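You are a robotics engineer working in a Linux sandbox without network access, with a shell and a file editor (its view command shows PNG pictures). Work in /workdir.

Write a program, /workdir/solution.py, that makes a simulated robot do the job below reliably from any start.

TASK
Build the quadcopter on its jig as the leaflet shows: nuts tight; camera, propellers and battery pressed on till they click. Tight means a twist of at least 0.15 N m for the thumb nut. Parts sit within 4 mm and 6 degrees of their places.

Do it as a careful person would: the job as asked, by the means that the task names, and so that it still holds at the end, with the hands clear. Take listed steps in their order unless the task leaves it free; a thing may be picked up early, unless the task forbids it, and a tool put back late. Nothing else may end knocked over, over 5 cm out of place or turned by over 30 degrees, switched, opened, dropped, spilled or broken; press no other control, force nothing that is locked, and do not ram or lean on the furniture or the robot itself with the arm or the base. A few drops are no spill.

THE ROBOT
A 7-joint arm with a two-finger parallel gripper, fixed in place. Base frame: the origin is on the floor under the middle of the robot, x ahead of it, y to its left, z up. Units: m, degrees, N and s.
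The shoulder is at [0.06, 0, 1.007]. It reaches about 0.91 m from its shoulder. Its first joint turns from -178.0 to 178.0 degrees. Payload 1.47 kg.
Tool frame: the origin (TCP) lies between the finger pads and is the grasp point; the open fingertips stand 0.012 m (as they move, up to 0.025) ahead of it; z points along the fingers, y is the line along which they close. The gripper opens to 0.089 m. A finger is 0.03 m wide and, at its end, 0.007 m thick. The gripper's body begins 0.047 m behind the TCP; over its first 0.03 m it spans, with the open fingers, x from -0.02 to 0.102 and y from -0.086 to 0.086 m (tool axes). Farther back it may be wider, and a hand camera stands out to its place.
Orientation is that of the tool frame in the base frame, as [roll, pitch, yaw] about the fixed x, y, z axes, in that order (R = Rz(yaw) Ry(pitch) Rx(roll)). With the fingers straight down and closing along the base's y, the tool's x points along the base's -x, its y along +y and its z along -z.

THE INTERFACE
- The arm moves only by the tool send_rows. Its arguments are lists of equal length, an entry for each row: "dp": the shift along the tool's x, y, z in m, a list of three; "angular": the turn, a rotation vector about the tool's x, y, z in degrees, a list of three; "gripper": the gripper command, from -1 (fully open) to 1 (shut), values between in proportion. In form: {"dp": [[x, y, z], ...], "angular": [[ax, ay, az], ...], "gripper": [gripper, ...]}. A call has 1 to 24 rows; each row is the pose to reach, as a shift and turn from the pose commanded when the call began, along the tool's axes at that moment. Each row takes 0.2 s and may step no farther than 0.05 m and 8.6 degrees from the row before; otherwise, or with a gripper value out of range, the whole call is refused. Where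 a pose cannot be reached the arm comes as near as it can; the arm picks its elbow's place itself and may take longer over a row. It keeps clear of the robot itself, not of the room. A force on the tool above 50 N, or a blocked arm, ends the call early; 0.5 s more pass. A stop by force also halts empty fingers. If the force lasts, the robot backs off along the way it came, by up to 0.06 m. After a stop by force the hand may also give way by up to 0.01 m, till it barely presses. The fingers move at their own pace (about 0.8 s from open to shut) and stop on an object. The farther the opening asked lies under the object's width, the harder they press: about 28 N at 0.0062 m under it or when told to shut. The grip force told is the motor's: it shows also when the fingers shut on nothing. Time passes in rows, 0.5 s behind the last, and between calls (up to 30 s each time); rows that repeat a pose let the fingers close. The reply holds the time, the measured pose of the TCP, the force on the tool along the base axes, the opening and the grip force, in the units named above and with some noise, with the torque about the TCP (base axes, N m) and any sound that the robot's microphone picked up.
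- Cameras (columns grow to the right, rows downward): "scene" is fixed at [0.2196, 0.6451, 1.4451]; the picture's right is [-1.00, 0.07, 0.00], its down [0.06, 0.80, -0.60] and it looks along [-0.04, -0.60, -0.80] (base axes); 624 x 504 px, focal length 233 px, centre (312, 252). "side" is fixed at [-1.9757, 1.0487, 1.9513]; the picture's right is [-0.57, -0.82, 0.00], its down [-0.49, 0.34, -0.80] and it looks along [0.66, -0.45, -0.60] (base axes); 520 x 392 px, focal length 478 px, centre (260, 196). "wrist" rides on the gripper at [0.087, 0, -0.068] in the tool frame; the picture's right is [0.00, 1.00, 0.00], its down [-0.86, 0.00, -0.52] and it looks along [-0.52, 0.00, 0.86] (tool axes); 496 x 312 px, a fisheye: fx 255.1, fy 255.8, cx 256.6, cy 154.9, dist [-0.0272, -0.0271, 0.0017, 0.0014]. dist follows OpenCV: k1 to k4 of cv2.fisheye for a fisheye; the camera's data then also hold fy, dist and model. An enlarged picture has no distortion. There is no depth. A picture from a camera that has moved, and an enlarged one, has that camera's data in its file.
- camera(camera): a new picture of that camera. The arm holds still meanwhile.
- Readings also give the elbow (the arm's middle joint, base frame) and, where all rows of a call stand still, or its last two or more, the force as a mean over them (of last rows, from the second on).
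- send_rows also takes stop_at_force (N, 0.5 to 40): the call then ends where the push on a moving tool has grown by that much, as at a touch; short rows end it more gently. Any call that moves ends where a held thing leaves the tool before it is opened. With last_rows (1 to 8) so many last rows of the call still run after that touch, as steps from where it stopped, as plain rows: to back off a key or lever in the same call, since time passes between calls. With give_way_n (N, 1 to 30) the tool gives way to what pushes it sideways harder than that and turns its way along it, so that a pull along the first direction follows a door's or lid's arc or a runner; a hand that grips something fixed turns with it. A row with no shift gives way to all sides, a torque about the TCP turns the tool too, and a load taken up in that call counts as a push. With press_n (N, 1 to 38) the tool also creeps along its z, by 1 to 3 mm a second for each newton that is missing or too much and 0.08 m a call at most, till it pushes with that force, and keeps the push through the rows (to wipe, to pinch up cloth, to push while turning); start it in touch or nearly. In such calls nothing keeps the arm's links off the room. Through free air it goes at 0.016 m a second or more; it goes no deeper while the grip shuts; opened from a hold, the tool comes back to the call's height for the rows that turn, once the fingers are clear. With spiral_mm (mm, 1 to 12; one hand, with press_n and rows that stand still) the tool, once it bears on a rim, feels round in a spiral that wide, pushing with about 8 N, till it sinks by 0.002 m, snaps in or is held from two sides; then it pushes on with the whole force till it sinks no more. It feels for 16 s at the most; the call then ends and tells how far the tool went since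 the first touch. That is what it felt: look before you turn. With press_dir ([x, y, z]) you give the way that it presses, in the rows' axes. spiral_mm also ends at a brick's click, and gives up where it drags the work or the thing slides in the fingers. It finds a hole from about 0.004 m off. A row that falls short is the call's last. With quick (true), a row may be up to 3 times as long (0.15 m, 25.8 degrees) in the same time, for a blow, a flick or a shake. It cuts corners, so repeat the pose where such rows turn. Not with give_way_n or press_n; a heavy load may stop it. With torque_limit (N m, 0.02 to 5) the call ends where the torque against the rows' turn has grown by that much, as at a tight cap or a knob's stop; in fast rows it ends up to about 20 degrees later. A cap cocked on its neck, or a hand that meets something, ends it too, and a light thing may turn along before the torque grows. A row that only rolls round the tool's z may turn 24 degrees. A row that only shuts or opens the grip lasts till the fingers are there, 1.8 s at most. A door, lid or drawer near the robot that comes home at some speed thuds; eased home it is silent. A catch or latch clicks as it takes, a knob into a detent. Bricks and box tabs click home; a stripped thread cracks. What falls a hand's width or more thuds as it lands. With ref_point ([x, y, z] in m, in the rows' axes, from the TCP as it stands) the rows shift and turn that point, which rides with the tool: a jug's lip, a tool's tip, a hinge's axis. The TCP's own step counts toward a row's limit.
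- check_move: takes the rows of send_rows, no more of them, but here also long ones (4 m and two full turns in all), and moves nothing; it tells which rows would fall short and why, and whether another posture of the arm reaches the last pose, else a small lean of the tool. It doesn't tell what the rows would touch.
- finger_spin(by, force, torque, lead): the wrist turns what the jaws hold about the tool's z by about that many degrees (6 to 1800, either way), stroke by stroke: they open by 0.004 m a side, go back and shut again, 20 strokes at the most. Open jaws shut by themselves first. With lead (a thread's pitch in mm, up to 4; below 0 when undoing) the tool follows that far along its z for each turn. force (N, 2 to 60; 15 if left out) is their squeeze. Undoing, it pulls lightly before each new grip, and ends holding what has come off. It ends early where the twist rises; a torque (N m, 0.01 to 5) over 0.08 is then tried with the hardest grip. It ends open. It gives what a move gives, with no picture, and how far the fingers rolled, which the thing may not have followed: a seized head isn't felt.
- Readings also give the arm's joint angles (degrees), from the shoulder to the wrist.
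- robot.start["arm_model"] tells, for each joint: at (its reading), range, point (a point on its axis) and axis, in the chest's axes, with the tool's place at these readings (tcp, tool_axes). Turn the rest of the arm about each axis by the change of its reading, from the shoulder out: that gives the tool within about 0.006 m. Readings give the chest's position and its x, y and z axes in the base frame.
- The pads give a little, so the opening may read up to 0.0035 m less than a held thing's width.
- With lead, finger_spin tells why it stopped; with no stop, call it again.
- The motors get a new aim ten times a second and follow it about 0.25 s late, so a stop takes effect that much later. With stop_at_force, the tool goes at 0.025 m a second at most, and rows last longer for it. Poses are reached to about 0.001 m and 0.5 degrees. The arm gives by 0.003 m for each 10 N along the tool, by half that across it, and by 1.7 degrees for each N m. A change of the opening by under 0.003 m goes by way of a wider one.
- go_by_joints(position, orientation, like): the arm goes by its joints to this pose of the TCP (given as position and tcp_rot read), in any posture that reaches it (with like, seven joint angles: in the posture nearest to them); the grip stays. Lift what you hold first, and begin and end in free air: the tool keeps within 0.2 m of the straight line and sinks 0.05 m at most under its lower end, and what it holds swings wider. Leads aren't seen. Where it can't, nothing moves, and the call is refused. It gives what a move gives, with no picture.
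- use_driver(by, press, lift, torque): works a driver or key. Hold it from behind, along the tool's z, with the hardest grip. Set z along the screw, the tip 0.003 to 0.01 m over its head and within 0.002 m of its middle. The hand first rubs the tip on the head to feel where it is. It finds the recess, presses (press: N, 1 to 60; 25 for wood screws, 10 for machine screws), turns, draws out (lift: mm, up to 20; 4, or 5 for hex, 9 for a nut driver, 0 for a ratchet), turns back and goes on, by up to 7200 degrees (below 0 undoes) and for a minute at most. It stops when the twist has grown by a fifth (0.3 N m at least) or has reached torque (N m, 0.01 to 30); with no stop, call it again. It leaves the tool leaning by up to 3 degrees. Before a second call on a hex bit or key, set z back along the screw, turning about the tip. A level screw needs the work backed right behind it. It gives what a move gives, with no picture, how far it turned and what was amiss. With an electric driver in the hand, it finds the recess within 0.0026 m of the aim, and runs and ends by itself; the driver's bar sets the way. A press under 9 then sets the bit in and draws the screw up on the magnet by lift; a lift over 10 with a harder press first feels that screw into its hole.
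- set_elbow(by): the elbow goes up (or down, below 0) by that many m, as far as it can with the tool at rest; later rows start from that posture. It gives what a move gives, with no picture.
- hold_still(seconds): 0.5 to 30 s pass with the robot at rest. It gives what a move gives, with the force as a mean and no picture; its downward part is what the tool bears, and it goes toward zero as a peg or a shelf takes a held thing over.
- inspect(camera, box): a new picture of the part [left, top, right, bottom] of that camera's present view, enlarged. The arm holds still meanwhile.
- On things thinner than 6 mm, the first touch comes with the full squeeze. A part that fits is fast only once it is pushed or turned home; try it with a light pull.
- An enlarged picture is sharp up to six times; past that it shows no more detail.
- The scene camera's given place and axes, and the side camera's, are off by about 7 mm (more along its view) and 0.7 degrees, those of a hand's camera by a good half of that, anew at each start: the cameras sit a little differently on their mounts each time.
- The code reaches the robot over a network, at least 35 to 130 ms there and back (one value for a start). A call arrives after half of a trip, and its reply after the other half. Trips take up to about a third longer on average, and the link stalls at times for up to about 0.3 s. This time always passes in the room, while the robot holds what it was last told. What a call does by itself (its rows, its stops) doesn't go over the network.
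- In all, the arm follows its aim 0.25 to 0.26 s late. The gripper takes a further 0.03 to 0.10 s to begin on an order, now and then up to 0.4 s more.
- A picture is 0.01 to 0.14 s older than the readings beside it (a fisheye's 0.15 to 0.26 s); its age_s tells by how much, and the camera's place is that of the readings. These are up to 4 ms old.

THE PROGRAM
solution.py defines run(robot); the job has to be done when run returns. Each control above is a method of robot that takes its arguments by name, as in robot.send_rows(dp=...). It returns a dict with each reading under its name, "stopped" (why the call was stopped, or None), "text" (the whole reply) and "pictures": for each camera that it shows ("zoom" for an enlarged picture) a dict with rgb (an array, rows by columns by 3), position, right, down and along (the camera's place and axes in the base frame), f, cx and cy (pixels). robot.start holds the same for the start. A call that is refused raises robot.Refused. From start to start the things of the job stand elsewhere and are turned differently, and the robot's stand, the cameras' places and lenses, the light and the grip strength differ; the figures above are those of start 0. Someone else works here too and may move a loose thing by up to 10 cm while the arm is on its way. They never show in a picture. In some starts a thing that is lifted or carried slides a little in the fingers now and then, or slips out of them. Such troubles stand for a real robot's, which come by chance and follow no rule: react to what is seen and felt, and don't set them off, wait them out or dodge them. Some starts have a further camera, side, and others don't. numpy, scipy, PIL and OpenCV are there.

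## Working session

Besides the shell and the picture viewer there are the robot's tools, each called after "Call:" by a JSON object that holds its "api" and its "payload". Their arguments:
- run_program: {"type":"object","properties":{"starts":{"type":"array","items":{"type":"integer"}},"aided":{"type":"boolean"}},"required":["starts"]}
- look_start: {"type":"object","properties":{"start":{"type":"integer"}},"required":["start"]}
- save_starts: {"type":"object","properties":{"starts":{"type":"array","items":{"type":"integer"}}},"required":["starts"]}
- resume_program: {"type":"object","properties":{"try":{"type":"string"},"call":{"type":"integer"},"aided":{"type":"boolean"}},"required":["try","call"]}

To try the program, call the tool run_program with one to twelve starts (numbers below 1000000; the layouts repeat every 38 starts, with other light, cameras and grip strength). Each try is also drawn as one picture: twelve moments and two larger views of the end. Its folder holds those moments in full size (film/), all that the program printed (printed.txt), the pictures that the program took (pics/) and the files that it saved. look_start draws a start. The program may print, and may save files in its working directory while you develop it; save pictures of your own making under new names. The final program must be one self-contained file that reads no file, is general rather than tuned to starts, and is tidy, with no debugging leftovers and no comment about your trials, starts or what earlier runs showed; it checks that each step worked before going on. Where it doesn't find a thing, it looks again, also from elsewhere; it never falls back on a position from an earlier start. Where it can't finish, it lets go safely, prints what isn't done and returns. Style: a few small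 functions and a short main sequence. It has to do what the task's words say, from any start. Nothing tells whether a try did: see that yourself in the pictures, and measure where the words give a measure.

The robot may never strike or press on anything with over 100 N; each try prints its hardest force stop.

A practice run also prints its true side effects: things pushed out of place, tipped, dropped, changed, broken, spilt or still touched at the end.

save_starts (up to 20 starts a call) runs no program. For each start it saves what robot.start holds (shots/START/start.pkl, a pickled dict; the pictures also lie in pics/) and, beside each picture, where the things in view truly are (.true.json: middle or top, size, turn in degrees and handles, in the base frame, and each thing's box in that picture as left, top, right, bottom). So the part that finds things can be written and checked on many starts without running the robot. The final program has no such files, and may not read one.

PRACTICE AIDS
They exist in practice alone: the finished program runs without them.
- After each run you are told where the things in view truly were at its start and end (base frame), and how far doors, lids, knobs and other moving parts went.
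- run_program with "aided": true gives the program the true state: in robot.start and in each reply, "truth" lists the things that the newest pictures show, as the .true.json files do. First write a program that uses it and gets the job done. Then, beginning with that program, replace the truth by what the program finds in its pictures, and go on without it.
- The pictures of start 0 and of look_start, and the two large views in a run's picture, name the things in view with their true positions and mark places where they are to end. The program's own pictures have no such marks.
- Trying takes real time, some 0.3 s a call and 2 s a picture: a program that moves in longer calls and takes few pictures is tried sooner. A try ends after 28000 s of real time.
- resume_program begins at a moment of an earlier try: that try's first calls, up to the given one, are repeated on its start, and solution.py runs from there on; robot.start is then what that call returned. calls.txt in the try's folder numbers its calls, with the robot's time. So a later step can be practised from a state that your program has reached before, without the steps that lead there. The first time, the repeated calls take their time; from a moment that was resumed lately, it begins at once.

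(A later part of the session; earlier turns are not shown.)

```bash
cd /workdir && cat src/e_bench.py src/f_grips.py
```

```text
# ---------------------------------------------------------------- what lies on the bench

LEVEL = (20, 20, 20, 0.01, 0.01, 20)
FLAT = (20, 20, 0.3, 0.01, 0.01, 20)
FREE = (5, 5, 3, 8, 8, 20)
CLEAR_FIT, FAIR_FIT, POOR_FIT = 0.77, 0.64, 0.52
GRID = at(-520, -800), (900, 1400)


def on_plane(view, pixels, height):
    rays = view.rays(pixels)
    return view.eye + rays * ((height - view.eye[2]) / np.minimum(rays[:, 2], -0.05))[:, None]


def grid_points(frame, size, step):
    x, y = np.mgrid[0:size[0]:step, 0:size[1]:step]
    return carry(frame, np.column_stack([x.ravel(), y.ravel(), np.zeros(x.size)])), x.shape


def find_jig(view):
    """The jig's likeliest pose in one picture of the bench, and its score."""
    planes = view.unexplained([])
    pixels = key_pixels(JIG, planes)
    if len(pixels) < 20:
        return None, 0

    def anywhere_below_the_shoulder(spots):
        return SHOULDER[2] - RANDOM.uniform(220, 320, len(spots))

    poses = [T for _, T in best_guesses(JIG, view, planes, pixels, anywhere_below_the_shoulder, 40000)]
    poses += [T @ at(16, 0, 0, 180) for T in poses]
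    score = functools.partial(likeness, JIG.shape, view=view, planes=planes)
    return max((climb(score, T, JIG.shape.middle, view.eye, 5, (4, 0, 0, 0.6), 14) for T in poses), key=lambda r: r[1])


def find_cards(views, jig):
    """The cards that lie on both sides of the jig: their rectangles best part tan from bench top."""
    best = {}
    for yaw in range(-15, 16, 3):
        frame = jig @ at(z=-2, yaw=yaw) @ at(-350, -550)
        points, size = grid_points(frame, (700, 1100), 3)
        tan, count = np.zeros((2, len(points)), np.float32)
        for view in views:
            cells, shown = view.cells(view.project(points)), view.shows(points)
            tan += shown * (view.planes[COLOURS.index("tan")][cells] / 255 - view.planes[COLOURS.index("table")][cells] / 255)
            count += shown
        for kind, side in itertools.product(CARDS, SIGNS):
            inside = np.pad(np.ones(((kind.shape.high - kind.shape.low)[:2] / 3).round().astype(int), np.float32), 5)
            template = (2 * inside - 1) * (1 - cv2.erode(inside, np.ones((15, 15))))
            fits = cv2.matchTemplate((tan / np.maximum(count, 1)).reshape(size), template, cv2.TM_CCORR)
            fits *= side * np.linspace(-1, 1, fits.shape[1]) > 0
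            x, y = 3 * (np.unravel_index(fits.argmax(), fits.shape) + (np.array(template.shape) - 1) / 2)
            found = fits.max() / np.abs(template).sum(), kind, frame @ at(x, y, -6)
            best[kind, side] = max(best.get((kind, side), found), found, key=lambda b: b[0])
    pair = max(([best[key] for key in zip(CARDS, sides)] for sides in (SIGNS, SIGNS[::-1])), key=lambda p: p[0][0] + p[1][0])
    return [Thing(kind, refine(kind.shape, T, views, FLAT)[0], loose=False) for fit, kind, T in pair if fit > 0.4]


def table_mask(views, frame, things):
    """Which cells of a 2 mm grid show bare bench top, which mostly card, and which may be hidden by known things."""
    points, size = grid_points(frame, GRID[1], 2)
    bare, covered = np.zeros((2, len(points)), bool)
    tan = np.zeros(len(points))
    for view in views:
        cells, shown = view.cells(view.project(points)), view.shows(points)
        table = (view.planes[COLOURS.index("table")] > 100).astype(np.uint8)
        bare |= shown & (cv2.morphologyEx(table, cv2.MORPH_OPEN, np.ones((3, 3)))[cells] > 0)
        tan += shown * (view.planes[COLOURS.index("tan")][cells] - 128.0)
        for thing in things:
            if view.shows(thing.skin).any():
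                covered |= shown & view.mask(thing.shape.solids, thing.T, 3)[cells]
    _, labels, stats, _ = cv2.connectedComponentsWithStats(bare.reshape(size).astype(np.uint8))
    return np.isin(labels, 1 + np.flatnonzero(stats[1:, 4] > 300)), tan.reshape(size) > 0, covered.reshape(size)


def surroundings(views, jig, things):
    """The bench top, a wall just past its edges but for the front one, and all else that stands on it, as a relief."""
    frame = jig @ at(z=-8) @ GRID[0]
    bare, tan, covered = table_mask(views, frame, things)
    outline = cv2.approxPolyDP(cv2.convexHull(cv2.findNonZero(bare.astype(np.uint8))), 2, True)
    top = cv2.fillConvexPoly(np.zeros(bare.shape, np.uint8), outline, 1) > 0
    strange = cv2.morphologyEx((top & ~bare & ~covered).astype(np.uint8), cv2.MORPH_OPEN, np.ones((4, 4)))
    upright = cv2.morphologyEx(strange, cv2.MORPH_OPEN, cv2.getStructuringElement(cv2.MORPH_ELLIPSE, (45, 45)))
    upright = cv2.dilate(upright, np.ones((35, 35))) * strange
    foreign = cv2.morphologyEx((tan & ~covered).astype(np.uint8), cv2.MORPH_OPEN, np.ones((7, 7)))
    foreign = cv2.morphologyEx(foreign, cv2.MORPH_CLOSE, np.ones((21, 21))) * strange
    heights = 30 * strange + 10 * foreign + np.minimum(5 * np.cumsum(upright[::-1], 0)[::-1], 290) * upright
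    last = np.flatnonzero(top.sum(1) > 0.8 * top.sum(1).max())[-1]
    front = (np.arange(len(top))[:, None] > last) & top[last]
    skirting = cv2.dilate(top.astype(np.uint8), np.ones((15, 15))) > 0
    heights = np.where(top, heights, np.where(front | skirting, -200, 1500)).astype(np.float32)
    return Relief(frame, cv2.resize(heights, GRID[1][::-1], interpolation=cv2.INTER_NEAREST))


class Scene:
    """The fixtures and parts that have been found, and the room around them."""

    def __init__(self, jig, views):
        self.jig = Thing(JIG, jig, loose=False)
        self.things = [self.jig, *find_cards(views, jig)]
        self.table = jig[2, 3] - 8
        self.chart(views)

    def chart(self, views):
        self.backdrop = surroundings(views, self.jig.T, self.things)
        standing = self.backdrop.heights > 35
        self.clear = Relief(self.backdrop.frame, cv2.erode(standing.astype(np.float32), np.ones((21, 21))) * 999
                            + (cv2.dilate(self.backdrop.heights, np.ones((41, 41))) < -100) * np.float32(999))
        self.bare = Relief(self.backdrop.frame, np.zeros_like(self.backdrop.heights))
        self.reserve()

    def reserve(self):
        """Chart where the quadcopter will stand, with room for the fingers, and where no part is to be parked."""
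        self.finished = [Thing(step.kind, self.jig.T @ ON_JIG @ step.seat, loose=False) for step in STEPS]
        self.workplace = self.bare.with_things(self.finished).widened(18)
        self.no_parking = self.workplace.widened(16)

    def loose(self, kind=None):
        return [t for t in self.things if t.loose and kind in (None, t.kind)]

    def missing(self, kind):
        return sum(step.kind is kind for step in STEPS) - sum(t.kind is kind for t in self.things)

    def relief(self, *without):
        return self.backdrop.with_things([t for t in self.things if t not in without])

    def room(self, *without):
        return Room(self.relief(*without), carry(self.jig.T, (20, 0, -8)))

    def forget_clutter(self):
        """Drop the small unexplained spots from the chart: they are loose parts, or their shadows."""
        heights = self.backdrop.heights
        large = cv2.dilate((heights > 35).astype(np.uint8), np.ones((61, 61))) > 0
        heights[(heights == 30) & ~large] = 0

    def in_the_way(self):
        """The loose parts that lie where the quadcopter or the fingers around it will be, the highest first."""
        things = [t for t in self.loose() if self.workplace.under(t.skin).max() > self.table + 1]
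        return sorted(things, key=lambda t: -t.skin[:, 2].mean())

    def neighbours(self, thing, within=40):
        """The other loose parts near this one, the nearest first."""
        gaps = {t: cKDTree(t.skin[:, :2]).query(thing.skin[:, :2])[0].min() for t in self.loose() if t is not thing}
        return sorted((t for t in gaps if gaps[t] < within), key=gaps.get)

    def lying_on(self, thing):
        """A loose part that lies across this one, if there is any."""
        own = self.bare.with_things([thing]).heights
        for other in self.neighbours(thing, 8):
            theirs = self.bare.with_things([other]).heights
            both = (own > 0) & (theirs > 0)
            if both.sum() > 12 and np.median((theirs - own)[both]) > 0:
                return other
        return None

    def burden(self, thing):
        """How awkward the thing is to get at."""
        return (50 * bool(self.lying_on(thing)) + 10 * len(self.neighbours(thing, 12)) + tilt_of(thing.T)
                + 60 * thing.tries - 300 * (thing in self.in_the_way()))

    def confirm(self, thing, views, view):
        """Whether a last view from close by still shows the thing in its place; if so, it is measured with that view too."""
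        T, found = refine(thing.shape, thing.T, [view], (1, 1, 1, 1, 1, 1), self.around(thing), reaches=(8, 5, 3))
        if found < 0.35 or thing.kind.apart(T, thing.T) > 2.5:
            return False
        thing.T, _ = refine(thing.shape, thing.T, [view, *views], FREE, self.around(thing), reaches=(5, 3, 2))
        return True

    def around(self, thing):
        """What may hide a part of this thing."""
        return [(t.shape.solids, t.T) for t in self.things if t is not thing and t.kind not in CARDS
                and np.linalg.norm(t.middle - thing.middle) < t.shape.radius + thing.shape.radius + 20]

    def settle(self, thing, views, planes, ground, size):
        """Move the thing to where it fits the views best, and tell how well it fits there."""
        kind, points = thing.kind, thing.shape.skin[::max(len(thing.shape.skin) // 120, 1)]

        def score(poses):
            gap = ground.gap(poses, points)
            fit = np.mean([likeness(kind.shape, poses, view, planes[view]) for view in views], 0)
            return fit - kind.unrest(poses) - 0.01 * np.clip(-gap - 1, 0, 12) - 0.003 * np.maximum(gap - 1, 0)

        if size:
            thing.T, _ = climb(score, thing.T, kind.shape.middle, views[0].eye, size, (2, 3, 3, 2), 11)
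        thing.T, found = refine(kind.shape, thing.T, views, FREE, self.around(thing))
        return (min(score(thing.T[None])[0], 0.85) + min(found, 0.75)) / 1.6

    @staticmethod
    def views_of(thing, views, least=0.0):
        """Up to three of the views that show the most of this thing."""
        shares = np.array([view.shows(thing.skin).mean() for view in views])
        ranks = shares - [0.02 * np.linalg.norm((thing.middle - view.eye)[:2]) / 100 for view in views]
        return [views[k] for k in np.argsort(-ranks)[:3] if shares[k] >= max(0.8 * shares.max(), least)]

    def search(self, kind, views, ground, least_area=25):
        """The likeliest thing of this kind in what the views leave unexplained, and how well it fits."""
        planes, guessed = {view: view.unexplained(self.things) for view in views}, []
        for view in views:
            scale = (view.eye[2] - self.table) / view.f
            pixels = key_pixels(kind, planes[view], 2 * (kind.shape.radius / scale) ** 2)
            spots = on_plane(view, pixels, self.table + 8)
            off = [np.linalg.norm((spots - v.eye)[:, :2], axis=1) + 999 * ~v.shows(spots) for v in views]
            screened = np.max([self.clear.under(on_plane(view, pixels, self.table + z)) for z in (8, 60, 120)], 0)
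            pixels = pixels[(np.argmin(off, 0) == views.index(view)) & (screened < self.table + 1)]
            area = len(pixels) * scale ** 2
            if area > least_area:
                count = int(np.clip(area * 8, 4000, 30000))
                guessed += best_guesses(kind, view, planes[view], pixels, ground.under, count)
        best = None, 0
        for score, T in sorted(guessed, key=lambda g: -g[0])[:7]:
            if score > max(0.3, best[1] - 0.3):
                for yaw in range(0, 360, 90 if kind in (SPEED_BOARD, FLIGHT_BOARD) else 360):
                    thing = Thing(kind, T @ at(yaw=yaw))
                    fit = self.settle(thing, self.views_of(thing, views), planes, ground, 3)
                    best = max(best, (thing, fit), key=lambda b: b[1])
        return best

    def measure(self, thing, views, ground, afresh):
        """Fit a loose part to the views anew, or forget it if they show that it has gone."""
        self.things.remove(thing)
        planes = {view: view.unexplained(self.things) for view in views}
        trials = [Thing(thing.kind, thing.T) for _ in range(2)]
        fits = [(self.settle(t, views, planes, ground, size), t) for t, size in zip(trials, (0, 3))]
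        if afresh:
            other, fit = self.search(thing.kind, views, ground)
            fits += [(fit - 0.002 * np.linalg.norm(other.middle - thing.middle), other)] if other else []
        fit, best = max(fits, key=lambda f: f[0])
        if fit > POOR_FIT:
            thing.T, thing.fit = best.T, fit
            self.things.append(thing)

    def discover(self, kind, views, ground, bar):
        """Note one more thing of this kind if the views show it; with none missing, one out of view was moved here."""
        unseen = [t for t in self.loose(kind) if not self.views_of(t, views, 0.75)]
        if not self.missing(kind) and not (unseen and kind.key in HUES and bar == CLEAR_FIT):
            return False
        thing, fit = self.search(kind, views, ground, 25 if self.missing(kind) else 70)
        if fit < bar:
            return False
        if not self.missing(kind):
            self.things.remove(min(unseen, key=lambda t: distance(t.T, thing.T)))
        thing.fit = fit
        self.things.append(thing)
        return True

    def update(self, views, afresh=None, bars=(CLEAR_FIT, FAIR_FIT)):
        """Measure the loose parts in these views, and look for further ones, the plain cases first."""
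        ground = self.bare.with_things([t for t in self.things if not t.loose])
        for thing in sorted(self.loose(), key=lambda t: t is afresh) if views else ():
            seeing = self.views_of(thing, views, 0.5 if thing is afresh else 0.75)
            if seeing:
                self.measure(thing, seeing, ground, thing is afresh)
        for bar, kind in itertools.product(bars, SEARCH_ORDER) if views else ():
            for _ in range(2):
                if not self.discover(kind, views, ground, bar):
                    break



# ---------------------------------------------------------------- choosing a grip

PITCHES = (0, *[s * p for p in (6, 12, 20, 28, 36, 45, 55, 68, 80, 90) for s in SIGNS])
ROLLS = (0, -7, 7, -15, 15, -25, 25)
PLAY = 4.0

# The tool's pose in the part's frame, the faces held and their width, the part's goal, and how far above it the fingers let go.
Grip = namedtuple("Grip", "G faces width goal drop merit")


def hand_gap(room, poses, width):
    """How far the hand stays over the room, with its fingers shut on this width or opened a little wider."""
    points = np.vstack([finger_points(width), finger_points(width + 2 * PLAY)])
    return np.minimum(room.near.gap(poses, points), room.wide.gap(poses, BODY_POINTS) - 4)


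def ease(poses):
    """What it costs the arm to take these tool poses; infinite where it cannot."""
    fine, stretch, roll = posture(poses)
    cost = np.maximum(stretch - 600, 0) / 100 + np.maximum(np.abs(roll) - 150, 0) / 100 + tilt_of(poses @ FLIP) / 120
    return np.where(fine & (np.abs(roll) < 169) & (poses[..., 2, 2] < -0.4), cost, np.inf)


def hold_on(faces, local):
    """How firmly the pads hold two faces, for tool poses in their frame; far below zero if they miss."""
    x, z = np.meshgrid(np.linspace(-0.5, 0.5, int(faces.length / 2) + 2) * faces.length,
                       np.linspace(-0.5, 0.5, int(faces.height / 1.5) + 2) * faces.height)
    merits = []
    for side in SIGNS:
        spots = carry(inv(local), np.column_stack([x.ravel(), np.full(x.size, side * faces.width / 2), z.ravel()]))
        inside = np.minimum(tip_reach(faces.width) - spots[..., 2], 15 - np.abs(spots[..., 0]))
        bite, area = inside.max(1), np.clip(inside - 0.5, 0, 1).mean(1) * faces.length * faces.height
        merits.append(np.where(bite > 1.9, 0.5 * np.log(np.clip(bite, 1, 7)) + 0.1 * np.log(np.clip(area, 1, 40)), -9))
    return np.minimum(*merits)


@functools.cache
def grip_table(kind, faces):
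    """Tool poses on two faces, as deep as the part's own shape allows: the faces' frames, the poses in them, merits."""
    sides = (0, -5, 5, -10, 10) if faces.length < 10 else (0,)
    heading, pitch, roll, side = np.array(list(itertools.product(faces.headings, PITCHES, ROLLS, sides)), float).T
    frames = pose(faces.middle, np.outer(heading, UP))
    depth = min(faces.height / 2 + faces.past, 11) - tip_reach(faces.width)
    local = (FLIP @ pose(turn=np.outer(pitch, (0, 1, 0))) @ pose(turn=np.outer(roll, (1, 0, 0)))
             @ pose(np.outer(side, (1, 0, 0)) + UP * depth))
    back = np.zeros(len(local), np.float32)
    for chunk in np.array_split(np.arange(len(local)), len(local) // 500 + 1):
        x, y, z = np.moveaxis(carry(inv(frames[chunk] @ local[chunk]), kind.shape.skin), -1, 0)
        slack = 0.8 + np.abs(np.sin(np.radians(roll[chunk, None]))) * faces.height / 2
        fingers = (np.abs(x) < 17) & (np.abs(y) > faces.width / 2 + slack) & (np.abs(y) < faces.width / 2 + PLAY + 13)
        limits = np.where(fingers, tip_reach(faces.width) + 1, np.where((np.abs(x) < 26) & (np.abs(y) < 64), -43, -70))
        back[chunk] = np.maximum((limits - z).max(1), 0)
    local = local @ pose(-np.outer(back, UP))
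    merit = faces.merit - np.abs(pitch) / 100 - np.abs(roll) / 30 - np.abs(side) / 30
    usable = hold_on(faces, local) > 0
    return frames[usable], local[usable], merit[usable]


def backed_off(local, tools, room, width, spare=0.0):
    """The grips drawn back along the fingers till the hand is free of the room, and the gaps that are left."""
    for _ in range(2):
        back = np.clip(-hand_gap(room, tools, width) - spare, 0, 30) / -tools[:, 2, 2]
        local, tools = local @ pose(-np.outer(back, UP)), tools @ pose(-np.outer(back, UP))
    return local, hand_gap(room, tools, width)


def best_grip_on(faces, thing, goals, costs, room, rule):
    """The best grip on these faces that takes the thing to one of the goals."""
    frames, local, merit = grip_table(thing.kind, faces)
    merit = merit - ease(thing.T @ frames @ local)
    keep = np.flatnonzero(np.isfinite(merit) & rule.allows(frames @ local))
    keep = keep[np.argsort(-merit[keep])[:3000]]
    if not len(keep):
        return None
    frames, local, merit = frames[keep], local[keep], merit[keep]
    local, gap = backed_off(local, thing.T @ frames @ local, room, faces.width)
    hold = np.where(gap > -0.5, hold_on(faces, local), -9)
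    keep = np.flatnonzero(hold > 0)
    pairs = (merit + hold)[keep, None] - costs - ease(goals @ (frames @ local)[keep, None])
    order = np.argsort(-pairs.ravel())[:min(np.isfinite(pairs).sum(), 6000)]
    for start in range(0, len(order), 600):
        k, goal = np.unravel_index(order[start:start + 600], pairs.shape)
        rest, k = pairs[k, goal] - hold[keep[k]], keep[k]
        final, gap = backed_off(local[k], goals[goal] @ frames[k] @ local[k], room, faces.width, rule.drop)
        drop, firm = np.maximum(-gap, 0), hold_on(faces, final)
        tools = thing.T @ frames[k] @ final
        free = np.min([hand_gap(room, tools @ at(z=-back), faces.width) for back in (0, 8, 20)], 0) > -0.5
        total = np.where(free & (drop < rule.drop + 0.5) & (firm > 0), rest + firm - drop / 25, -np.inf)
        best = np.argmax(total)
        if np.isfinite(total[best]):
            frame = frames[k[best]]
            return Grip(frame @ final[best], frame, faces.width, goals[goal[best]], min(drop[best], rule.drop), total[best])
    return None


def best_grip(thing, goals, costs, room, rule):
    grips = [best_grip_on(faces, thing, goals, costs, room, rule) for faces in thing.kind.faces]
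    return max(filter(None, grips), key=lambda grip: grip.merit, default=None)


class Rule:
    """What a grip has to keep to: how far over its goal a part may be let go, and how it will be made fast."""

    def __init__(self, drop=0.0, fix=None):
        self.drop, self.fix = drop, fix

    def allows(self, G):
        off_axis = np.linalg.norm(carry(G, (0, 0, 20))[..., :2], axis=-1)
        if self.fix == "screw":
            return (G[..., 2, 2] < -0.999) & (off_axis < 1.5)
        return (G[..., 2, 2] < -0.92) & (off_axis < 7) | (self.fix is None)


def parking_places(thing, scene, count=24):
    """Level, free places within easy reach for the thing to stand upright, and what each costs."""
    relief = scene.relief(thing).with_things(scene.finished)
    high, low = relief.widened(13), Relief(relief.frame, cv2.erode(relief.heights, np.ones((11, 11))))
    spots, _ = grid_points(relief.frame, GRID[1], 12)
    reach = np.linalg.norm((spots - SHOULDER)[:, :2], axis=1)
    spots = spots[(reach > 300) & (reach < 640) & (np.abs(carry(inv(scene.jig.T), spots)[:, 1]) < 380)
                  & (high.under(spots) < scene.table + 7) & (low.under(spots) > scene.table - 1)
                  & (scene.no_parking.under(spots) < scene.table + 20)
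                  & (scene.clear.widened(25).under(spots) < scene.table + 1)]
    spots[:, 2] = relief.under(spots)
    turns = pose(turn=np.outer(np.arange(0, 360, 30), UP)) @ at(*-thing.shape.middle[:2])
    poses = (pose(spots)[:, None] @ turns).reshape(-1, 4, 4)
    points = carry(poses, thing.shape.skin[::max(len(thing.shape.skin) // 60, 1)] * [1, 1, 0])
    level = ((high.under(points).max(1) - low.under(points).min(1) < 1)
             & (scene.no_parking.under(points).max(1) < scene.table + 20))
    poses, points = poses[level], points[level]
    middles = points.mean(1)
    costs = (np.linalg.norm(middles - thing.middle, axis=1) / 1000 + RANDOM.random(len(poses)) * 0.1
             + 0.3 * (relief.widened(24).under(points).max(1) > middles[:, 2] + 7)
             + np.abs(np.linalg.norm((middles - SHOULDER)[:, :2], axis=1) - 470) / 1000)
    best = np.argsort(costs)[:count]
    return poses[best], costs[best]


def or_leaning(kind, goals, costs):
    """These parking places, and the same with the part let go at a lean from which it rights itself."""
    leans = pose(turn=[(0, 0, 0), *[(s * kind.rights * share, 0, 0) for s in SIGNS for share in (0.6, 1)],
                       *[(0, s * min(kind.rights, 15), 0) for s in SIGNS]])
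    leans = shifted(leans, np.outer(-carry(leans, kind.shape.corners)[..., 2].min(1), UP))
    return (goals[:, None] @ leans).reshape(-1, 4, 4), (costs[:, None] + tilt_of(leans) / 35).ravel()


def parking_grip(thing, scene, *without):
    """The best grip that takes the thing to a parking place, were these other things not there."""
    places, room = parking_places(thing, scene), scene.room(thing, *without)
    return (best_grip(thing, *places, room, Rule(drop=1))
            or best_grip(thing, *or_leaning(thing.kind, *places), room, Rule(drop=1)))
```

```bash
cd /workdir && cat src/g_hands.py src/h_job.py tmp/dev.py
```

```text
# ---------------------------------------------------------------- looking

def viewpoints(point, far, centred):
    """Tool poses from which the hand camera sees the point from this far, and its lines of sight."""
    offsets = [(0, -3)] if centred else itertools.product((-17, 0, 17), (-14, -3))
    heading, pitch, right, down = np.array([(h, p, *o) for o in offsets for h in ALL_ROUND for p in range(-20, 46, 8)], float).T
    tools = pointing_down(heading) @ pose(turn=np.outer(pitch, (0, 1, 0)))
    rays = unit(np.column_stack([np.tan(np.radians(right)), np.tan(np.radians(down)), np.ones(len(right))]))
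    cameras = tools @ HAND_CAMERA
    rays = np.einsum("nij,nj->ni", cameras[:, :3, :3], rays)
    return shifted(tools, point - rays * far - cameras[:, :3, 3]), rays


def angle_to(rays, way):
    return np.degrees(np.arccos(np.clip(rays @ way, -1, 1)))


class Eyes:
    """The hand camera, and the scene that it has found."""

    def __init__(self, arm):
        self.arm, self.scene, self.gains = arm, None, None

    def snap(self, point, half, holding=False):
        """A view of what lies within half of the point, from where the hand is."""
        camera = self.arm.T @ self.arm.mount
        picture = self.arm.picture(point + half * np.array([[a, b, 0] for a, b in CORNERS]) @ camera[:3, :3].T)
        view = View(picture, camera, white_balance(picture) if self.gains is None else self.gains)
        view.in_front = [(finger_solids(self.arm.opening), self.arm.T)]
        if not holding:
            view.hidden |= view.mask(*view.in_front[0])
        return view

    def look(self, point, half, far, slant=0, beside=None, roll=None, centred=False):
        """Go where the point is seen at this slant, or from beside another view, and take a view."""
        room = self.scene.room()
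        tools, rays = viewpoints(point, far, centred)
        fine, stretch, rolls = posture(tools)
        cost = (np.abs(rolls - (posture(self.arm.T)[2] if roll is None else roll)) / 6 + np.abs(angle_to(rays, -UP) - slant)
                + np.linalg.norm((tools - self.arm.T)[:, :3, 3], axis=1) / 45 + np.maximum(stretch - 600, 0) / 10)
        if beside:
            cost += 2 * np.abs(angle_to(rays, unit(point - beside.eye)) - 35)
        usable = np.flatnonzero(fine & (np.abs(rolls) < 165))
        usable = usable[room.wide.gap(tools[usable], np.vstack([BODY_POINTS, finger_points(FULL_OPEN)])) > 12]
        self.arm.aim_fingers(FULL_OPEN)
        for k in usable[np.argsort(cost[usable])][:8]:
            if self.arm.route(tools[k], room):
                self.arm.travel(tools[k], room)
                return self.snap(point, half)
        return None

    def two_looks(self, point, half):
        far = max(185, 1.9 * half)
        first = self.look(point, half, far, 10) or self.look(point, half, 1.5 * far, 20)
        return list(filter(None, [first, first and self.look(point, half, far, 30, beside=first)]))

    def overview(self):
        """Find the jig from the fixed camera, go over it, and return its pose and a wide view of the bench."""
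        for attempt in range(6):
            picture = self.arm.robot.camera(camera="scene")["pictures"]["scene"]
            jig, score = find_jig(View(picture, camera_pose(picture), white_balance(picture)))
            if score < 0.5:
                jig, score = find_jig(self.snap(carry(self.arm.T @ HAND_CAMERA, (0, 0, 400)), 600))
            if score > 0.5:
                tools, rays = viewpoints(jig[:3, 3], 480, True)
                fine, _, rolls = posture(tools)
                self.arm.unfold(tools[np.argmin(angle_to(rays, -UP) + np.abs(rolls) / 6 + 999 * ~fine)])
                wide = self.snap(jig[:3, 3], 700)
                jig, score = find_jig(wide)
                if score > 0.5:
                    self.gains = wide.gains
                    return jig, wide
            inward = (SHOULDER - self.arm.T[:3, 3]) * [0.15, 0.15, 0] * (attempt < 2)
            self.arm.line(shifted(self.arm.T, inward))
            self.arm.line(shifted(pointing_down(bearing(self.arm.T[:3, 3]) + 50 * attempt - 130), self.arm.T[:3, 3]), rest=2)
        raise Trouble("the jig was not found")

    def calibrate(self, wide):
        """Fit the jig and the camera's place on the hand to views from all round, and return them."""
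        jig = self.scene.jig
        views = [self.look(jig.middle, 115, far, slant, roll=roll, centred=True) for roll, slant, far in
                 ((0, 5, 300), (-70, 42, 200), (-140, 12, 190), (-140, 48, 250), (-60, 5, 180), (0, 48, 210),
                  (60, 5, 180), (140, 48, 250), (140, 12, 190), (70, 42, 200))]
        views = list(filter(None, views))
        before = views[0].T.copy()
        jig.T, _ = refine(JIG.shape, jig.T, views, LEVEL, reaches=(30, 22, 16))
        jig.T, found = refine(JIG.shape, jig.T, views, LEVEL, reaches=(16, 12, 10, 7, 5, 4, 3, 3, 2, 2, 2), mount=5)
        if found < 0.3:
            raise Trouble("the jig could not be measured")
        correction = inv(before) @ views[0].T
        self.arm.mount, wide.T[:] = self.arm.mount @ correction, wide.T @ correction
        return views

    def tiles(self):
        """Views that cover the bench around the jig."""
        spots = [carry(self.scene.jig.T, (x, y * way, 0)) for x, way in ((140, 1), (-30, -1), (-215, 1))
                 for y in range(-360, 361, 180)]
        return list(filter(None, [self.look(spot, 160, 330, centred=True) for spot in spots
                                  if self.scene.clear.under(spot) < self.scene.table + 50]))

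    def survey(self):
        """Find the jig, the cards, the surroundings and the loose parts."""
        jig, wide = self.overview()
        self.scene = Scene(jig, [wide])
        views, jig = self.calibrate(wide)[:1], self.scene.jig.T
        wides = [wide, *filter(None, [self.look(carry(jig, (60, 230 * side, 0)), 480, 430, centred=True) for side in SIGNS])]
        self.scene = Scene(jig, wides)
        views += self.tiles()
        self.scene = Scene(jig, wides + views)
        self.scene.update(views)
        self.scene.chart(wides + views)
        self.scene.forget_clutter()

    def study(self, thing):
        """Measure the thing and its neighbours from close by; the views, or None if it is not there."""
        for _ in range(3):
            middle = thing.middle
            views = self.two_looks(middle, thing.shape.radius + 42)
            self.scene.update(views, afresh=thing)
            if thing not in self.scene.things:
                return None
            if np.linalg.norm(thing.middle - middle) < 25:
                return views
        return None

    def find(self, kind, thing=None):
        """A loose part of this kind, freshly measured, and the views of it; looks round for it if need be."""
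        for attempt in range(5):
            if thing not in self.scene.things:
                thing = min(self.scene.loose(kind), key=self.scene.burden, default=None)
            if thing:
                views = self.study(thing)
                if views:
                    return thing, views
                self.scene.update(self.two_looks(thing.middle, 150 + 10 * attempt))
            else:
                self.scene.update(self.tiles())
        raise Trouble(f"no {kind.name} was found")


# ---------------------------------------------------------------- handling

class Hands:
    """Picks parts up and puts them down, by eye and by touch."""

    def __init__(self, arm, eyes):
        self.arm, self.eyes = arm, eyes
        self.thing = self.held = None

    @property
    def scene(self):
        return self.eyes.scene

    def feel_to(self, tool, force=4.0):
        """Go slowly to the tool pose or to a touch, and tell how much of the way is left."""
        self.arm.line(tool, step=1.6, stop_at_force=force)
        return (inv(self.arm.T) @ tool)[2, 3] / max(-tool[2, 2], 0.5)

    def pick(self, thing, grip, views):
        arm, scene = self.arm, self.scene
        arm.aim_fingers(grip.width + 2 * PLAY)
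        arm.travel(thing.T @ grip.G @ at(z=-32), scene.room())
        if not scene.confirm(thing, views, self.eyes.snap(thing.middle, thing.shape.radius + 15)):
            raise Trouble(f"the {thing.kind.name} has moved")
        tool = thing.T @ grip.G
        arm.creep(tool @ at(z=-14), 2, stop_at_force=5)
        if self.feel_to(tool) > 2.5:
            arm.line(arm.T @ at(z=-30))
            raise Trouble(f"the fingers met something at the {thing.kind.name}")
        arm.fingers(0)
        if not -4.5 < arm.opening - grip.width < 2.5:
            self.let_go(grip.width)
            raise Trouble(f"the {thing.kind.name} was not caught")
        self.thing, self.held, self.width = thing, inv(arm.T) @ thing.T, arm.opening
        scene.things.remove(thing)
        arm.line(shifted(arm.T, 12 * UP), step=4)

    def let_go(self, width):
        self.arm.fingers(max(width, self.arm.opening) + 2 * PLAY)
        self.arm.line(self.arm.T @ at(z=-14), step=5)
        self.arm.line(shifted(self.arm.T, 18 * UP), rest=1)
        self.thing = None

    def check_hold(self):
        if self.arm.opening < self.width - max(2.5, 0.2 * self.width) or self.arm.opening < 1:
            name, self.thing = self.thing.kind.name, None
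            raise Trouble(f"the {name} slipped out of the fingers")

    def measure_held(self):
        """Measure how the part sits between the fingers."""
        shape, tool = self.thing.shape, self.arm.T
        view = self.eyes.snap(carry(tool @ self.held, shape.middle), shape.radius + 12, holding=True)
        pivot, expected = tool @ at(z=tip_reach(self.width) - 4), tool @ self.held
        T, found = refine(shape, expected, [view], (6, 0.6, 6, 3, 8, 1.5), pivot=pivot, reaches=(24, 16, 10, 7, 5, 3, 3))
        drift = self.thing.kind.apart(T, expected)
        spread = np.array([0.5, 0.3, 0.6, 1, 1, 0.5]) * max(1, 2 * drift)
        T, found = refine(shape, T, [view], spread, prior=expected, pivot=pivot, reaches=(4, 3, 2))
        self.held = inv(tool) @ T
        return found

    def bring(self, goal, above):
        """Carry the part to stand still this far over its goal."""
        load = carry(self.held, self.thing.shape.skin)
        try:
            self.arm.travel(shifted(goal, above * UP) @ inv(self.held), self.scene.room(), load)
        finally:
            self.check_hold()
        self.measure_held()

    def set_down(self, goal):
        """Put the part down on a free place."""
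        thing = self.thing
        self.bring(goal, 14)
        self.feel_to(shifted(goal, -3 * UP) @ inv(self.held), 2.5)
        thing.T = self.arm.T @ self.held
        self.let_go(self.width)
        self.scene.things.append(thing)

    def insert(self, goal, step, drop):
        """Lower the part into its seat; it stays in the fingers."""
        arm = self.arm
        self.bring(goal, step.guided + 7)
        for attempt in range(4):
            tool = goal @ inv(self.held)
            arm.line(shifted(tool, (step.guided + 7) * UP), rest=1)
            arm.creep(shifted(tool, (step.guided + 2) * UP))
            self.feel_to(shifted(tool, (drop or -1.5) * UP))
            left = (arm.T @ self.held - goal)[2, 3] - drop
            if left > step.snug:
                arm.hold(press_n=10, spiral_mm=2.5 + attempt, press_dir=(-arm.T[2, :3]).tolist())
                left = (arm.T @ self.held - goal)[2, 3] - drop
            self.check_hold()
            if left <= step.snug:
                return
            arm.line(shifted(arm.T, ((step.guided + 7) - left - drop) * UP), step=4, rest=2)
            self.measure_held()
        raise Trouble(f"the {step.kind.name} does not go into its seat")


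# ---------------------------------------------------------------- the job

class Job:
    """The leaflet's steps, and the clearing up that they need."""

    def __init__(self, robot):
        self.arm = Arm(robot)
        self.eyes = Eyes(self.arm)
        self.hands = Hands(self.arm, self.eyes)
        self.built = []

    @property
    def scene(self):
        return self.eyes.scene

    def seat(self, step):
        """Where the step's part belongs, going by the part that carries it."""
        if step.host is None:
            return self.scene.jig.T @ ON_JIG
        return self.built[step.host].T @ inv(STEPS[step.host].seat) @ step.seat

    def park(self, thing, views, depth=0):
        """Stand a loose part on a free place, or first one that keeps the fingers from it."""
        upper = self.scene.lying_on(thing)
        if upper and depth < 3:
            return self.park(*self.eyes.find(upper.kind, upper), depth + 1)
        goals, costs = parking_places(thing, self.scene, self.scene.workplace())
        grip = best_grip(thing, goals, costs, self.scene.room(thing), Rule(drop=1))
        if grip:
            self.hands.pick(thing, grip, views)
            return self.hands.set_down(grip.goal)
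        for other in self.scene.neighbours(thing) if depth < 3 else ():
            if best_grip(thing, goals, costs, self.scene.room(thing, other), Rule(drop=1)):
                return self.park(*self.eyes.find(other.kind, other), depth + 1)
        raise Trouble(f"the fingers cannot get at the {thing.kind.name}")

    def clear_jig(self):
        for _ in range(14):
            thing = next(iter(self.scene.in_the_way()), None)
            if not thing:
                return
            try:
                thing, views = self.eyes.find(thing.kind, thing)
                if thing in self.scene.in_the_way():
                    self.park(thing, views)
            except Trouble as trouble:
                print(trouble)

    def fit(self, step):
        """Try to bring the step's part to its seat; it may only get as far as a better place to take it from."""
        thing, views = self.eyes.find(step.kind)
        goals = self.seat(step) @ step.kind.twins
        rule = Rule(step.drop, on_axis=step.fix == "screw")
        grip = best_grip(thing, goals, np.zeros(len(goals)), self.scene.room(thing), rule)
        if self.scene.lying_on(thing) or not grip or (grip.merit < 0 and not thing.parked):
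            self.park(thing, views)
            thing.parked = True
            return False
        self.hands.pick(thing, grip, views)
        self.hands.insert(grip.goal, step, grip.drop)
        if step.fix == "click":
            self.arm.hold(12, press_n=25, press_dir=(-self.arm.T[2, :3]).tolist())
        if step.fix == "screw":
            for _ in range(2):
                self.arm.note(self.arm.robot.finger_spin(by=1800, force=20, torque=0.2, lead=1.0))
        self.hands.let_go(grip.width)
        thing.T, thing.loose = grip.goal, False
        views = self.eyes.two_looks(thing.middle, thing.shape.radius + 15)
        thing.T, found = refine(thing.shape, thing.T, views, (2, 2, 2, 1, 1, 3), self.scene.around(thing))
        self.scene.things.append(thing)
        self.built.append(thing)
        return True

    def do(self, step):
        for _ in range(6):
            try:
                if self.fit(step):
                    return
            except Trouble as trouble:
                print(trouble)
                if self.hands.thing:
                    raise
        raise Trouble(f"the {step.kind.name} could not be fitted")


def run(robot):
    job = Job(robot)
    job.eyes.survey()
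    job.clear_jig()
    for step in STEPS:
        job.do(step)
# ---- development logging
import sys,pickle,time,base64,zlib,traceback,resource,builtins
np.set_printoptions(precision=2,suppress=True,linewidth=200)
KINDS={k.name:k for k in [JIG,*CARDS,*SEARCH_ORDER]}
class D: calls=0; t=0; pics=0; log=None; job=None; truth=None; sheet=[]; n=0; limit=5; t0=time.time(); views=[]
def log(*a): builtins.print('%4d %6.1f'%(D.calls,D.t),*a,file=D.log,flush=True)
def print(*a):
    log('!!',*a); builtins.print(D.calls,*a); D.n+=1
    if D.n>D.limit: raise KeyboardInterrupt
class Spy:
    def __init__(s,r): s.r=r; s.start=r.start; s.Refused=r.Refused
    def __getattr__(s,name):
        def f(**k):
            try: r=getattr(s.r,name)(**k)
            except Exception as e: log('REFUSED',name,e); raise
            D.calls+=1; D.t=r.get('time_s',D.t); o={a:b for a,b in k.items() if a not in('dp','angular','gripper')}
            if r.get('truth'): D.truth=r['truth']
            if name in('inspect','camera'): D.pics+=1; return r
            extra=[l for l in r['text'].splitlines() if not re.match(r'(time_s|position|tcp_rot|ft_force|moment|opening|grip_force|joint angles|elbow|chest|joints allow|mean force)',l)]
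            log('  .',name[:9],len(k.get('dp',())),o if name!='go_by_joints' else '','z%.1f'%(r['position'][2]*1000),'F',r['ft_force'],'M',r['moment'],'o%.1f'%(r['opening']*1000),'g%.0f'%r['grip_force'],r['stopped'] or '',' | '.join(extra)[:400])
            return r
        return f
def ps(T): return '%s %s'%(T[:3,3].round(2),turn_of(T).round(1))
def over(v,items,label):
    im=(255*(v.rgb/255.)**.7).astype(np.uint8)
    for sh,T in items:
        k,out,ci,co=sh.outline(carry(inv(T),v.eye))
        for u in v.project(sh.points[k],T)[::2]:
            if abs(u).max()<5000: cv2.circle(im,(int(u[0]*16),int(u[1]*16)),10,(0,255,0),-1,cv2.LINE_AA,4)
    cv2.putText(im,'%d %s'%(v.index,label),(4,16),0,.55,(255,0,255),2); cv2.imwrite('v%03d.jpg'%v.index,im[...,::-1],[1,88])
def wrapm(cls,name,after=None,before=None):
    f=getattr(cls,name)
    def g(s,*a,**k):
        b=before(s,*a,**k) if before else None; r=f(s,*a,**k)
        if after: after(s,r,b,*a,**k)
        return r
    setattr(cls,name,g)
def things_of(sc): return [(t.kind.name,t.T.copy(),t.loose,t.parked) for t in sc.things]
def _pic(s,r,b,*a): D.last=r
wrapm(Arm,'picture',_pic)
def _snap(s,v,b,*a,**k):
    v.index=D.pics; D.view=v; p=dict(D.last); p['rgb']=cv2.imencode('.png',p['rgb'])[1]
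    h=D.job.hands
    pickle.dump(dict(picture=p,gains=v.gains,T=v.T,mount=s.arm.mount,tool=s.arm.T,opening=s.arm.opening,things=things_of(s.scene) if s.scene else [],held=(h.thing.kind.name,h.held) if h.thing else None,call=D.calls),open('p%03d.pkl'%v.index,'wb'))
wrapm(Eyes,'snap',_snap)
def tru(t):
    tr=D.truth['things'] if isinstance(D.truth,dict) else D.truth
    if not tr: return ''
    x=min(tr,key=lambda x:np.linalg.norm(np.array(x['centre'])*1000-t.middle)); d=np.array(x['centre'])*1000-t.middle
    return 'TRUE d%s t%s'%(d.round(1),x.get('tilt')) if np.linalg.norm(d)<20 else ''
def desc(t): return '%s fit%.2f at%s t%.0f %s'%(t.kind.name,getattr(t,'fit',0),carry(inv(D.job.scene.jig.T),t.middle).round(),tilt_of(t.T),tru(t))
def _upd(s,r,b,views,*a,**k):
    for v in views: over(v,[(t.shape,t.T) for t in s.things if t.kind not in CARDS and v.shows(t.skin).any()],'update')
    now=set(s.things)
    for t in now-set(b): log('   + found',desc(t))
    for t in set(b)-now: log('   - lost',desc(t))
wrapm(Scene,'update',_upd,lambda s,*a,**k:list(s.things))
wrapm(Eyes,'find',lambda s,r,b,*a:log('find',desc(r[0]),[v.index for v in r[1]]))
wrapm(Eyes,'calibrate',lambda s,r,b,*a:(log('calibrated',ps(inv(HAND_CAMERA)@s.arm.mount),ps(s.scene.jig.T)),[over(v,[(JIG.shape,s.scene.jig.T)],'cal') for v in r]))
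wrapm(Scene,'confirm',lambda s,r,b,t,vs,v:(log('confirm',r,v.index,ps(inv(b)@t.T)),over(v,[(t.shape,t.T)],'confirm')),lambda s,t,*a:t.T.copy())
def gs(g):
    h,l=heading_and_lean(g.G); pl=(pose(turn=(0,0,-h))@pose(l))[:3,3]
    return 'w%.0f m%.2f drop%.1f pitch%.0f roll%.0f tip%s'%(g.width,g.merit,g.drop,pl[1],pl[0],carry(g.G,(0,0,tip_reach(g.width))).round(1))
wrapm(Hands,'pick',None,lambda s,t,g,*a:log('pick',t.kind.name,gs(g),'to',carry(inv(s.scene.jig.T),g.goal[:3,3]).round()))
wrapm(Hands,'measure_held',lambda s,r,b,*a:(log('held',D.view.index,r,ps(inv(b)@s.held)),over(D.view,[(s.thing.shape,s.arm.T@s.held)],'held')),lambda s,*a:s.held.copy())
wrapm(Hands,'insert',lambda s,r,b,goal,*a:log('inserted',ps(inv(goal)@s.arm.T@s.held)))
wrapm(Hands,'feel_to',lambda s,r,b,*a:log('   left %.1f'%r))
def save(job,name):
    sc=job.scene
    pickle.dump(dict(call=D.calls,things=things_of(sc),built=[sc.things.index(t) for t in job.built],gains=job.eyes.gains,mount=job.arm.mount,frame=sc.backdrop.frame,
      heights=sc.backdrop.heights.astype(np.int16),clear=sc.clear.heights.astype(np.int16),grip=job.arm.grip),open(name,'wb'))
def _do(s,step): log('==== STEP',len(s.built),step.kind.name,'real %.0f cpu %.0f mem %.0f'%(time.time()-D.t0,time.process_time(),resource.getrusage(0).ru_maxrss/1e3)); save(s,'state%02d.pkl'%len(s.built))
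def _done(s,r,b,step):
    t=s.built[-1]; log('BUILT',t.kind.name,min((ps(inv(s.seat(step)@W)@t.T) for W in sorted(t.kind.twins,key=lambda W:np.abs(s.seat(step)@W-t.T).sum())[:1])),tru(t)); over(D.view,[(t.shape,t.T)],'built')
wrapm(Job,'do',_done,_do)
wrapm(Job,'clear_jig',None,lambda s:(log('==== CLEAR',[desc(t) for t in s.scene.in_the_way()]),save(s,'stateC.pkl')))
def _init(s,r,b,*a): D.job=s
wrapm(Job,'__init__',_init)
def restore(robot):
    st=pickle.loads(zlib.decompress(base64.b64decode(STATE))); job=Job(robot); sc=Scene.__new__(Scene); sc.things=[]
    for n,T,l,p in st['things']: t=Thing(KINDS[n],T,l); t.parked=p; sc.things.append(t)
    sc.jig=sc.things[0]; sc.table=sc.jig.T[2,3]-8; sc.backdrop=Relief(st['frame'],st['heights'].astype(np.float32)); sc.clear=Relief(st['frame'],st['clear'].astype(np.float32)); sc.bare=Relief(st['frame'],0*sc.clear.heights); sc.reserve()
    job.eyes.scene,job.eyes.gains,job.arm.mount=sc,st['gains'],st['mount']; job.built=[sc.things[k] for k in st['built']]; job.arm.grip=st['grip']; D.calls=st['call']; return job
def resumed(job):
    if not job.built: job.clear_jig()
    for step in STEPS[len(job.built):]: job.do(step)
_run=run
def run(robot):
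    D.log=open('out.txt','w'); robot=Spy(robot); D.truth=robot.start.get('truth')
    try: resumed(restore(robot)) if STATE else _run(robot)
    except (Exception,KeyboardInterrupt): log(traceback.format_exc()); builtins.print(traceback.format_exc()[-120:])
    log('END real %.0f cpu %.0f'%(time.time()-D.t0,time.process_time()))
```

```bash
cd /workdir && cat tmp/lib.py tmp/sim.py tmp/ed.py tmp/sh.py tmp/lg tmp/v1.py tmp/v3.py tmp/x3.py; ls runs
```

```text
import pickle,sys,time,os
sys.path.insert(0,'/workdir/tmp')
from mk import sheet
for _f in ('a_geom','b_parts','c_arm','d_vision','e_bench','f_grips','g_hands','h_job'):
    if os.path.exists(f'/workdir/src/{_f}.py'): exec(compile(open(f'/workdir/src/{_f}.py').read(),_f,'exec'))
np.set_printoptions(precision=2,suppress=True,linewidth=150)
STARTS=(0,1,2,4,5,6,7,8,9,10,11)
def pics(s): return pickle.load(open(f'/workdir/runs/008_start{s}/log.pkl','rb'))
def start(s): return pickle.load(open(f'/workdir/shots/{s}/start.pkl','rb'))
def overlay(v,items,scale=1,gamma=.75):
    im=cv2.resize(v.rgb,None,fx=scale,fy=scale,interpolation=cv2.INTER_CUBIC); im=(255*(im/255.)**gamma).astype(np.uint8)
    for sh,T in items:
        k,out,ci,co=sh.outline(carry(inv(T),v.eye))
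        for u,a,b in zip((v.project(sh.points[k],T)+.5)*scale-.5,ci,co):
            if abs(u).max()<5000: cv2.circle(im,(int(u[0]*16),int(u[1]*16)),6,(0,255,0) if a!=b else (255,0,255),-1,cv2.LINE_AA,4)
    return im
PAL=np.array([(0,0,0),(90,120,150),(190,170,110),(30,30,30),(150,150,150),(255,255,255),(0,0,0),(0,0,80),(255,0,0),(255,120,0),(200,150,0),(0,0,0),(255,255,0),(0,200,0),(0,200,200),(0,60,255),(160,0,255)],np.uint8)
def classes(v):
    p=v.planes.astype(int).copy(); p[0]=60; p[6]=0; p[7]=0; p[11]=0; im=PAL[p.argmax(0)]; im[p.argmax(0)==0]=(255,150,255); return im
KINDS={k.name:k for k in [JIG,*CARDS,*SEARCH_ORDER]}
def rd(run): return run if '/' in run else '/workdir/runs/'+run
def pk(run,i): return pickle.load(open(f'{rd(run)}/p{i:03d}.pkl','rb'))
def view(run,i,holding=False):
    d=pk(run,i); p=dict(d['picture']); p['rgb']=cv2.imdecode(p['rgb'],1); v=View(p,d['T'].copy(),d['gains']); v.d=d; v.index=i
    v.in_front=[(finger_solids(d['opening']),d['tool'])]
    if not d['held']: v.hidden|=v.mask(*v.in_front[0])
    return v
def state(run,name='C',things=None):
    st=pickle.load(open(f'{rd(run)}/state{name}.pkl','rb')); sc=Scene.__new__(Scene); sc.things=[]
    for n,T,l,p in things or st['things']: t=Thing(KINDS[n],T,l); t.parked=p; sc.things.append(t)
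    sc.jig=sc.things[0]; sc.table=sc.jig.T[2,3]-8; sc.backdrop=Relief(st['frame'],st['heights'].astype(np.float32)); sc.clear=Relief(st['frame'],st['clear'].astype(np.float32)); sc.bare=Relief(st['frame'],0*sc.clear.heights); sc.st=st; sc.reserve()
    return sc
def ps(T): return '%s %s'%(T[:3,3].round(2),turn_of(T).round(1))
def gs(g):
    if not g: return 'None'
    h,l=heading_and_lean(g.G); pl=(pose(turn=(0,0,-h))@pose(l))[:3,3]
    return 'w%.0f m%.2f drop%.1f pitch%.0f roll%.0f tip%s'%(g.width,g.merit,g.drop,pl[1],pl[0],carry(g.G,(0,0,tip_reach(g.width))).round(1))
from v1 import *
def load(run):
    sc=state(run); w,vs=survey_views(run); sc.chart(w+vs); sc.forget_clutter(); return sc
def upright(th,g):
    T=at(*g.goal[:3,3],bearing(g.goal[:3,0])); T[2,3]+=carry(g.goal,th.shape.corners)[:,2].min()-T[2,3]; th.T=T; th.parked=True
def park(sc,th,depth=0):
    up=sc.lying_on(th)
    if up and depth<3: return park(sc,up,depth+1)
    t=time.time(); g=parking_grip(th,sc)
    if not g or g.merit<0.2 or V: print('   park',th.kind.name,carry(inv(sc.jig.T),th.middle).round(),'t%.0f'%tilt_of(th.T),gs(g),'lean %.0f'%tilt_of(g.goal) if g else '','%.1fs'%(time.time()-t))
    if g: upright(th,g); return True
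    for o in sc.neighbours(th):
        if depth<3 and parking_grip(th,sc,o): return park(sc,o,depth+1)
    print('   STUCK',th.kind.name); return False
V=0
if __name__=='__main__':
  for run in sys.argv[1:]:
    sc=load(run); print(run); parks=0
    for step in STEPS:
        for _ in range(8):
            w=[t for t in sc.in_the_way() if t.kind is not step.kind and not t.tries]
            if not w: break
            parks+=1
            if not park(sc,w[0]): w[0].tries=1
        for _ in range(5):
            th=min(sc.loose(step.kind),key=sc.burden,default=None)
            if not th: print('   none',step.kind.name); break
            goals=sc.jig.T@ON_JIG@step.seat@step.kind.twins
            g=best_grip(th,goals,np.zeros(len(goals)),sc.room(th),Rule(step.drop,step.fix))
            if g and not sc.lying_on(th) and (g.merit>0.2 or th.parked):
                if g.merit<.5 or V: print('  ',th.kind.name,gs(g))
                break
            parks+=1
            if not park(sc,th): break
        else: print('   NEVER',step.kind.name)
        if th: th.T=goals[0]; th.loose=False
    print('  parks',parks)
def sub(p,a,b):
    p='/workdir/src/'+p+'.py' if '/' not in p else p
    s=open(p).read(); assert s.count(a)==1,(p,s.count(a),a); open(p,'w').write(s.replace(a,b))
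def func(p,name,new):
    """replace a def (top-level or method) by new text"""
    import ast
    p='/workdir/src/'+p+'.py'; s=open(p).read(); L=s.split('\n')
    n=[n for n in ast.walk(ast.parse(s)) if isinstance(n,(ast.FunctionDef,ast.ClassDef)) and n.name==name]; assert len(n)==1,(name,len(n)); n=n[0]
    a=min([n.lineno]+[d.lineno for d in n.decorator_list])-1
    L[a:n.end_lineno]=new.strip('\n').split('\n') if new.strip() else []
    open(p,'w').write('\n'.join(L))
import sys,cv2,glob
from mk import sheet
d=sys.argv[1] if '/' in sys.argv[1] else '/workdir/runs/'+sys.argv[1]
ims=[cv2.imread(f'{d}/v{i:03d}.jpg') for i in eval(sys.argv[2])]
sheet([i[...,::-1] for i in ims if i is not None],int(sys.argv[3]) if len(sys.argv)>3 else 4,size=int(sys.argv[4]) if len(sys.argv)>4 else None)
#!/bin/bash
grep -v '^ *[0-9]* *[0-9.]*   \. ' /workdir/runs/$1/out.txt | cut -c1-${2:-170}
from lib import *
def topview(sc,vs):
    P,size=grid_points(sc.backdrop.frame@at(60,150,8),(760,1150),1); best=np.full(len(P),9.); im=np.zeros((len(P),3),np.uint8)
    for v in vs:
        d=np.linalg.norm((P-v.eye)[:,:2],axis=1)/330+9*~v.shows(P)+(v.f<300)*3; k=d<best; best[k]=d[k]; im[k]=v.rgb[v.cells(v.project(P[k]))]
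    im=(255*(im.reshape(*size,3)/255.)**.7).astype(np.uint8); h=sc.relief().under(P).reshape(size)-sc.table
    e=(cv2.morphologyEx(np.minimum(h,120).astype('f'),cv2.MORPH_GRADIENT,np.ones((2,2)))>2.5); im[e]=(255,0,255); im[h>100]//=2
    return im
def survey_views(run):
    import glob
    st=pickle.load(open(rd(run)+'/stateC.pkl','rb')); n=[int(f[-7:-4]) for f in sorted(glob.glob(rd(run)+'/p???.pkl'))]
    vs=[view(run,i) for i in n if pk(run,i)['call']<=st['call']]
    for v in vs: v.T=v.d['tool']@st['mount']; v.eye=v.T[:3,3]
    return [v for v in vs if v.f<330],[vs[1]]+[v for v in vs[11:] if v.f>=330]
if __name__=='__main__':
    ims=[]
    for run in sys.argv[1:]:
        sc=state(run); w,vs=survey_views(run); print([t.kind.name for t in sc.things[:3]],len(vs)); ims+=[topview(sc,w+vs)]
    sheet(ims,2)
from v1 import *
ims=[]
for run in sys.argv[1:]:
    sc=state(run); w,vs=survey_views(run)
    for k in (NUT,CAMERA,BATTERY,SLEEVE):
        for t in sc.loose(k):
            v=Scene.views_of(t,vs)[0]; u=v.project(t.middle); r=int(max(t.shape.radius*1.2,26)*v.f/np.linalg.norm(t.middle-v.eye))
            im=overlay(v,[(t.shape,t.T)],2); im=cv2.getRectSubPix(im,(4*r,4*r),(float(2*u[0]),float(2*u[1]))); im=cv2.resize(im,(110,110),interpolation=cv2.INTER_AREA)
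            cv2.putText(im,run.split('start')[1],(2,12),0,.45,(255,0,255),1); ims.append(im)
sheet(ims,12)
def _run(robot):
    job=Job(robot); job.eyes.survey(); save(job,'stateC.pkl'); builtins.print('missing',[k.name for k in SEARCH_ORDER if job.scene.missing(k)])
002_start1
003_start2
004_start2
005_start0
006_start2
006_start5
007_start2
007_start3
008_start0
008_start1
008_start10
008_start11
008_start2
008_start3
008_start4
008_start5
008_start6
008_start7
008_start8
008_start9
009_start2
009_start4
009_start5
010_start2
011_start2
012_start2
012_start4
013_start0
013_start1
013_start3
013_start4
014_start0
014_start1
014_start2
014_start3
014_start4
014_start5
014_start6
014_start7
014_start8
014_start9
```

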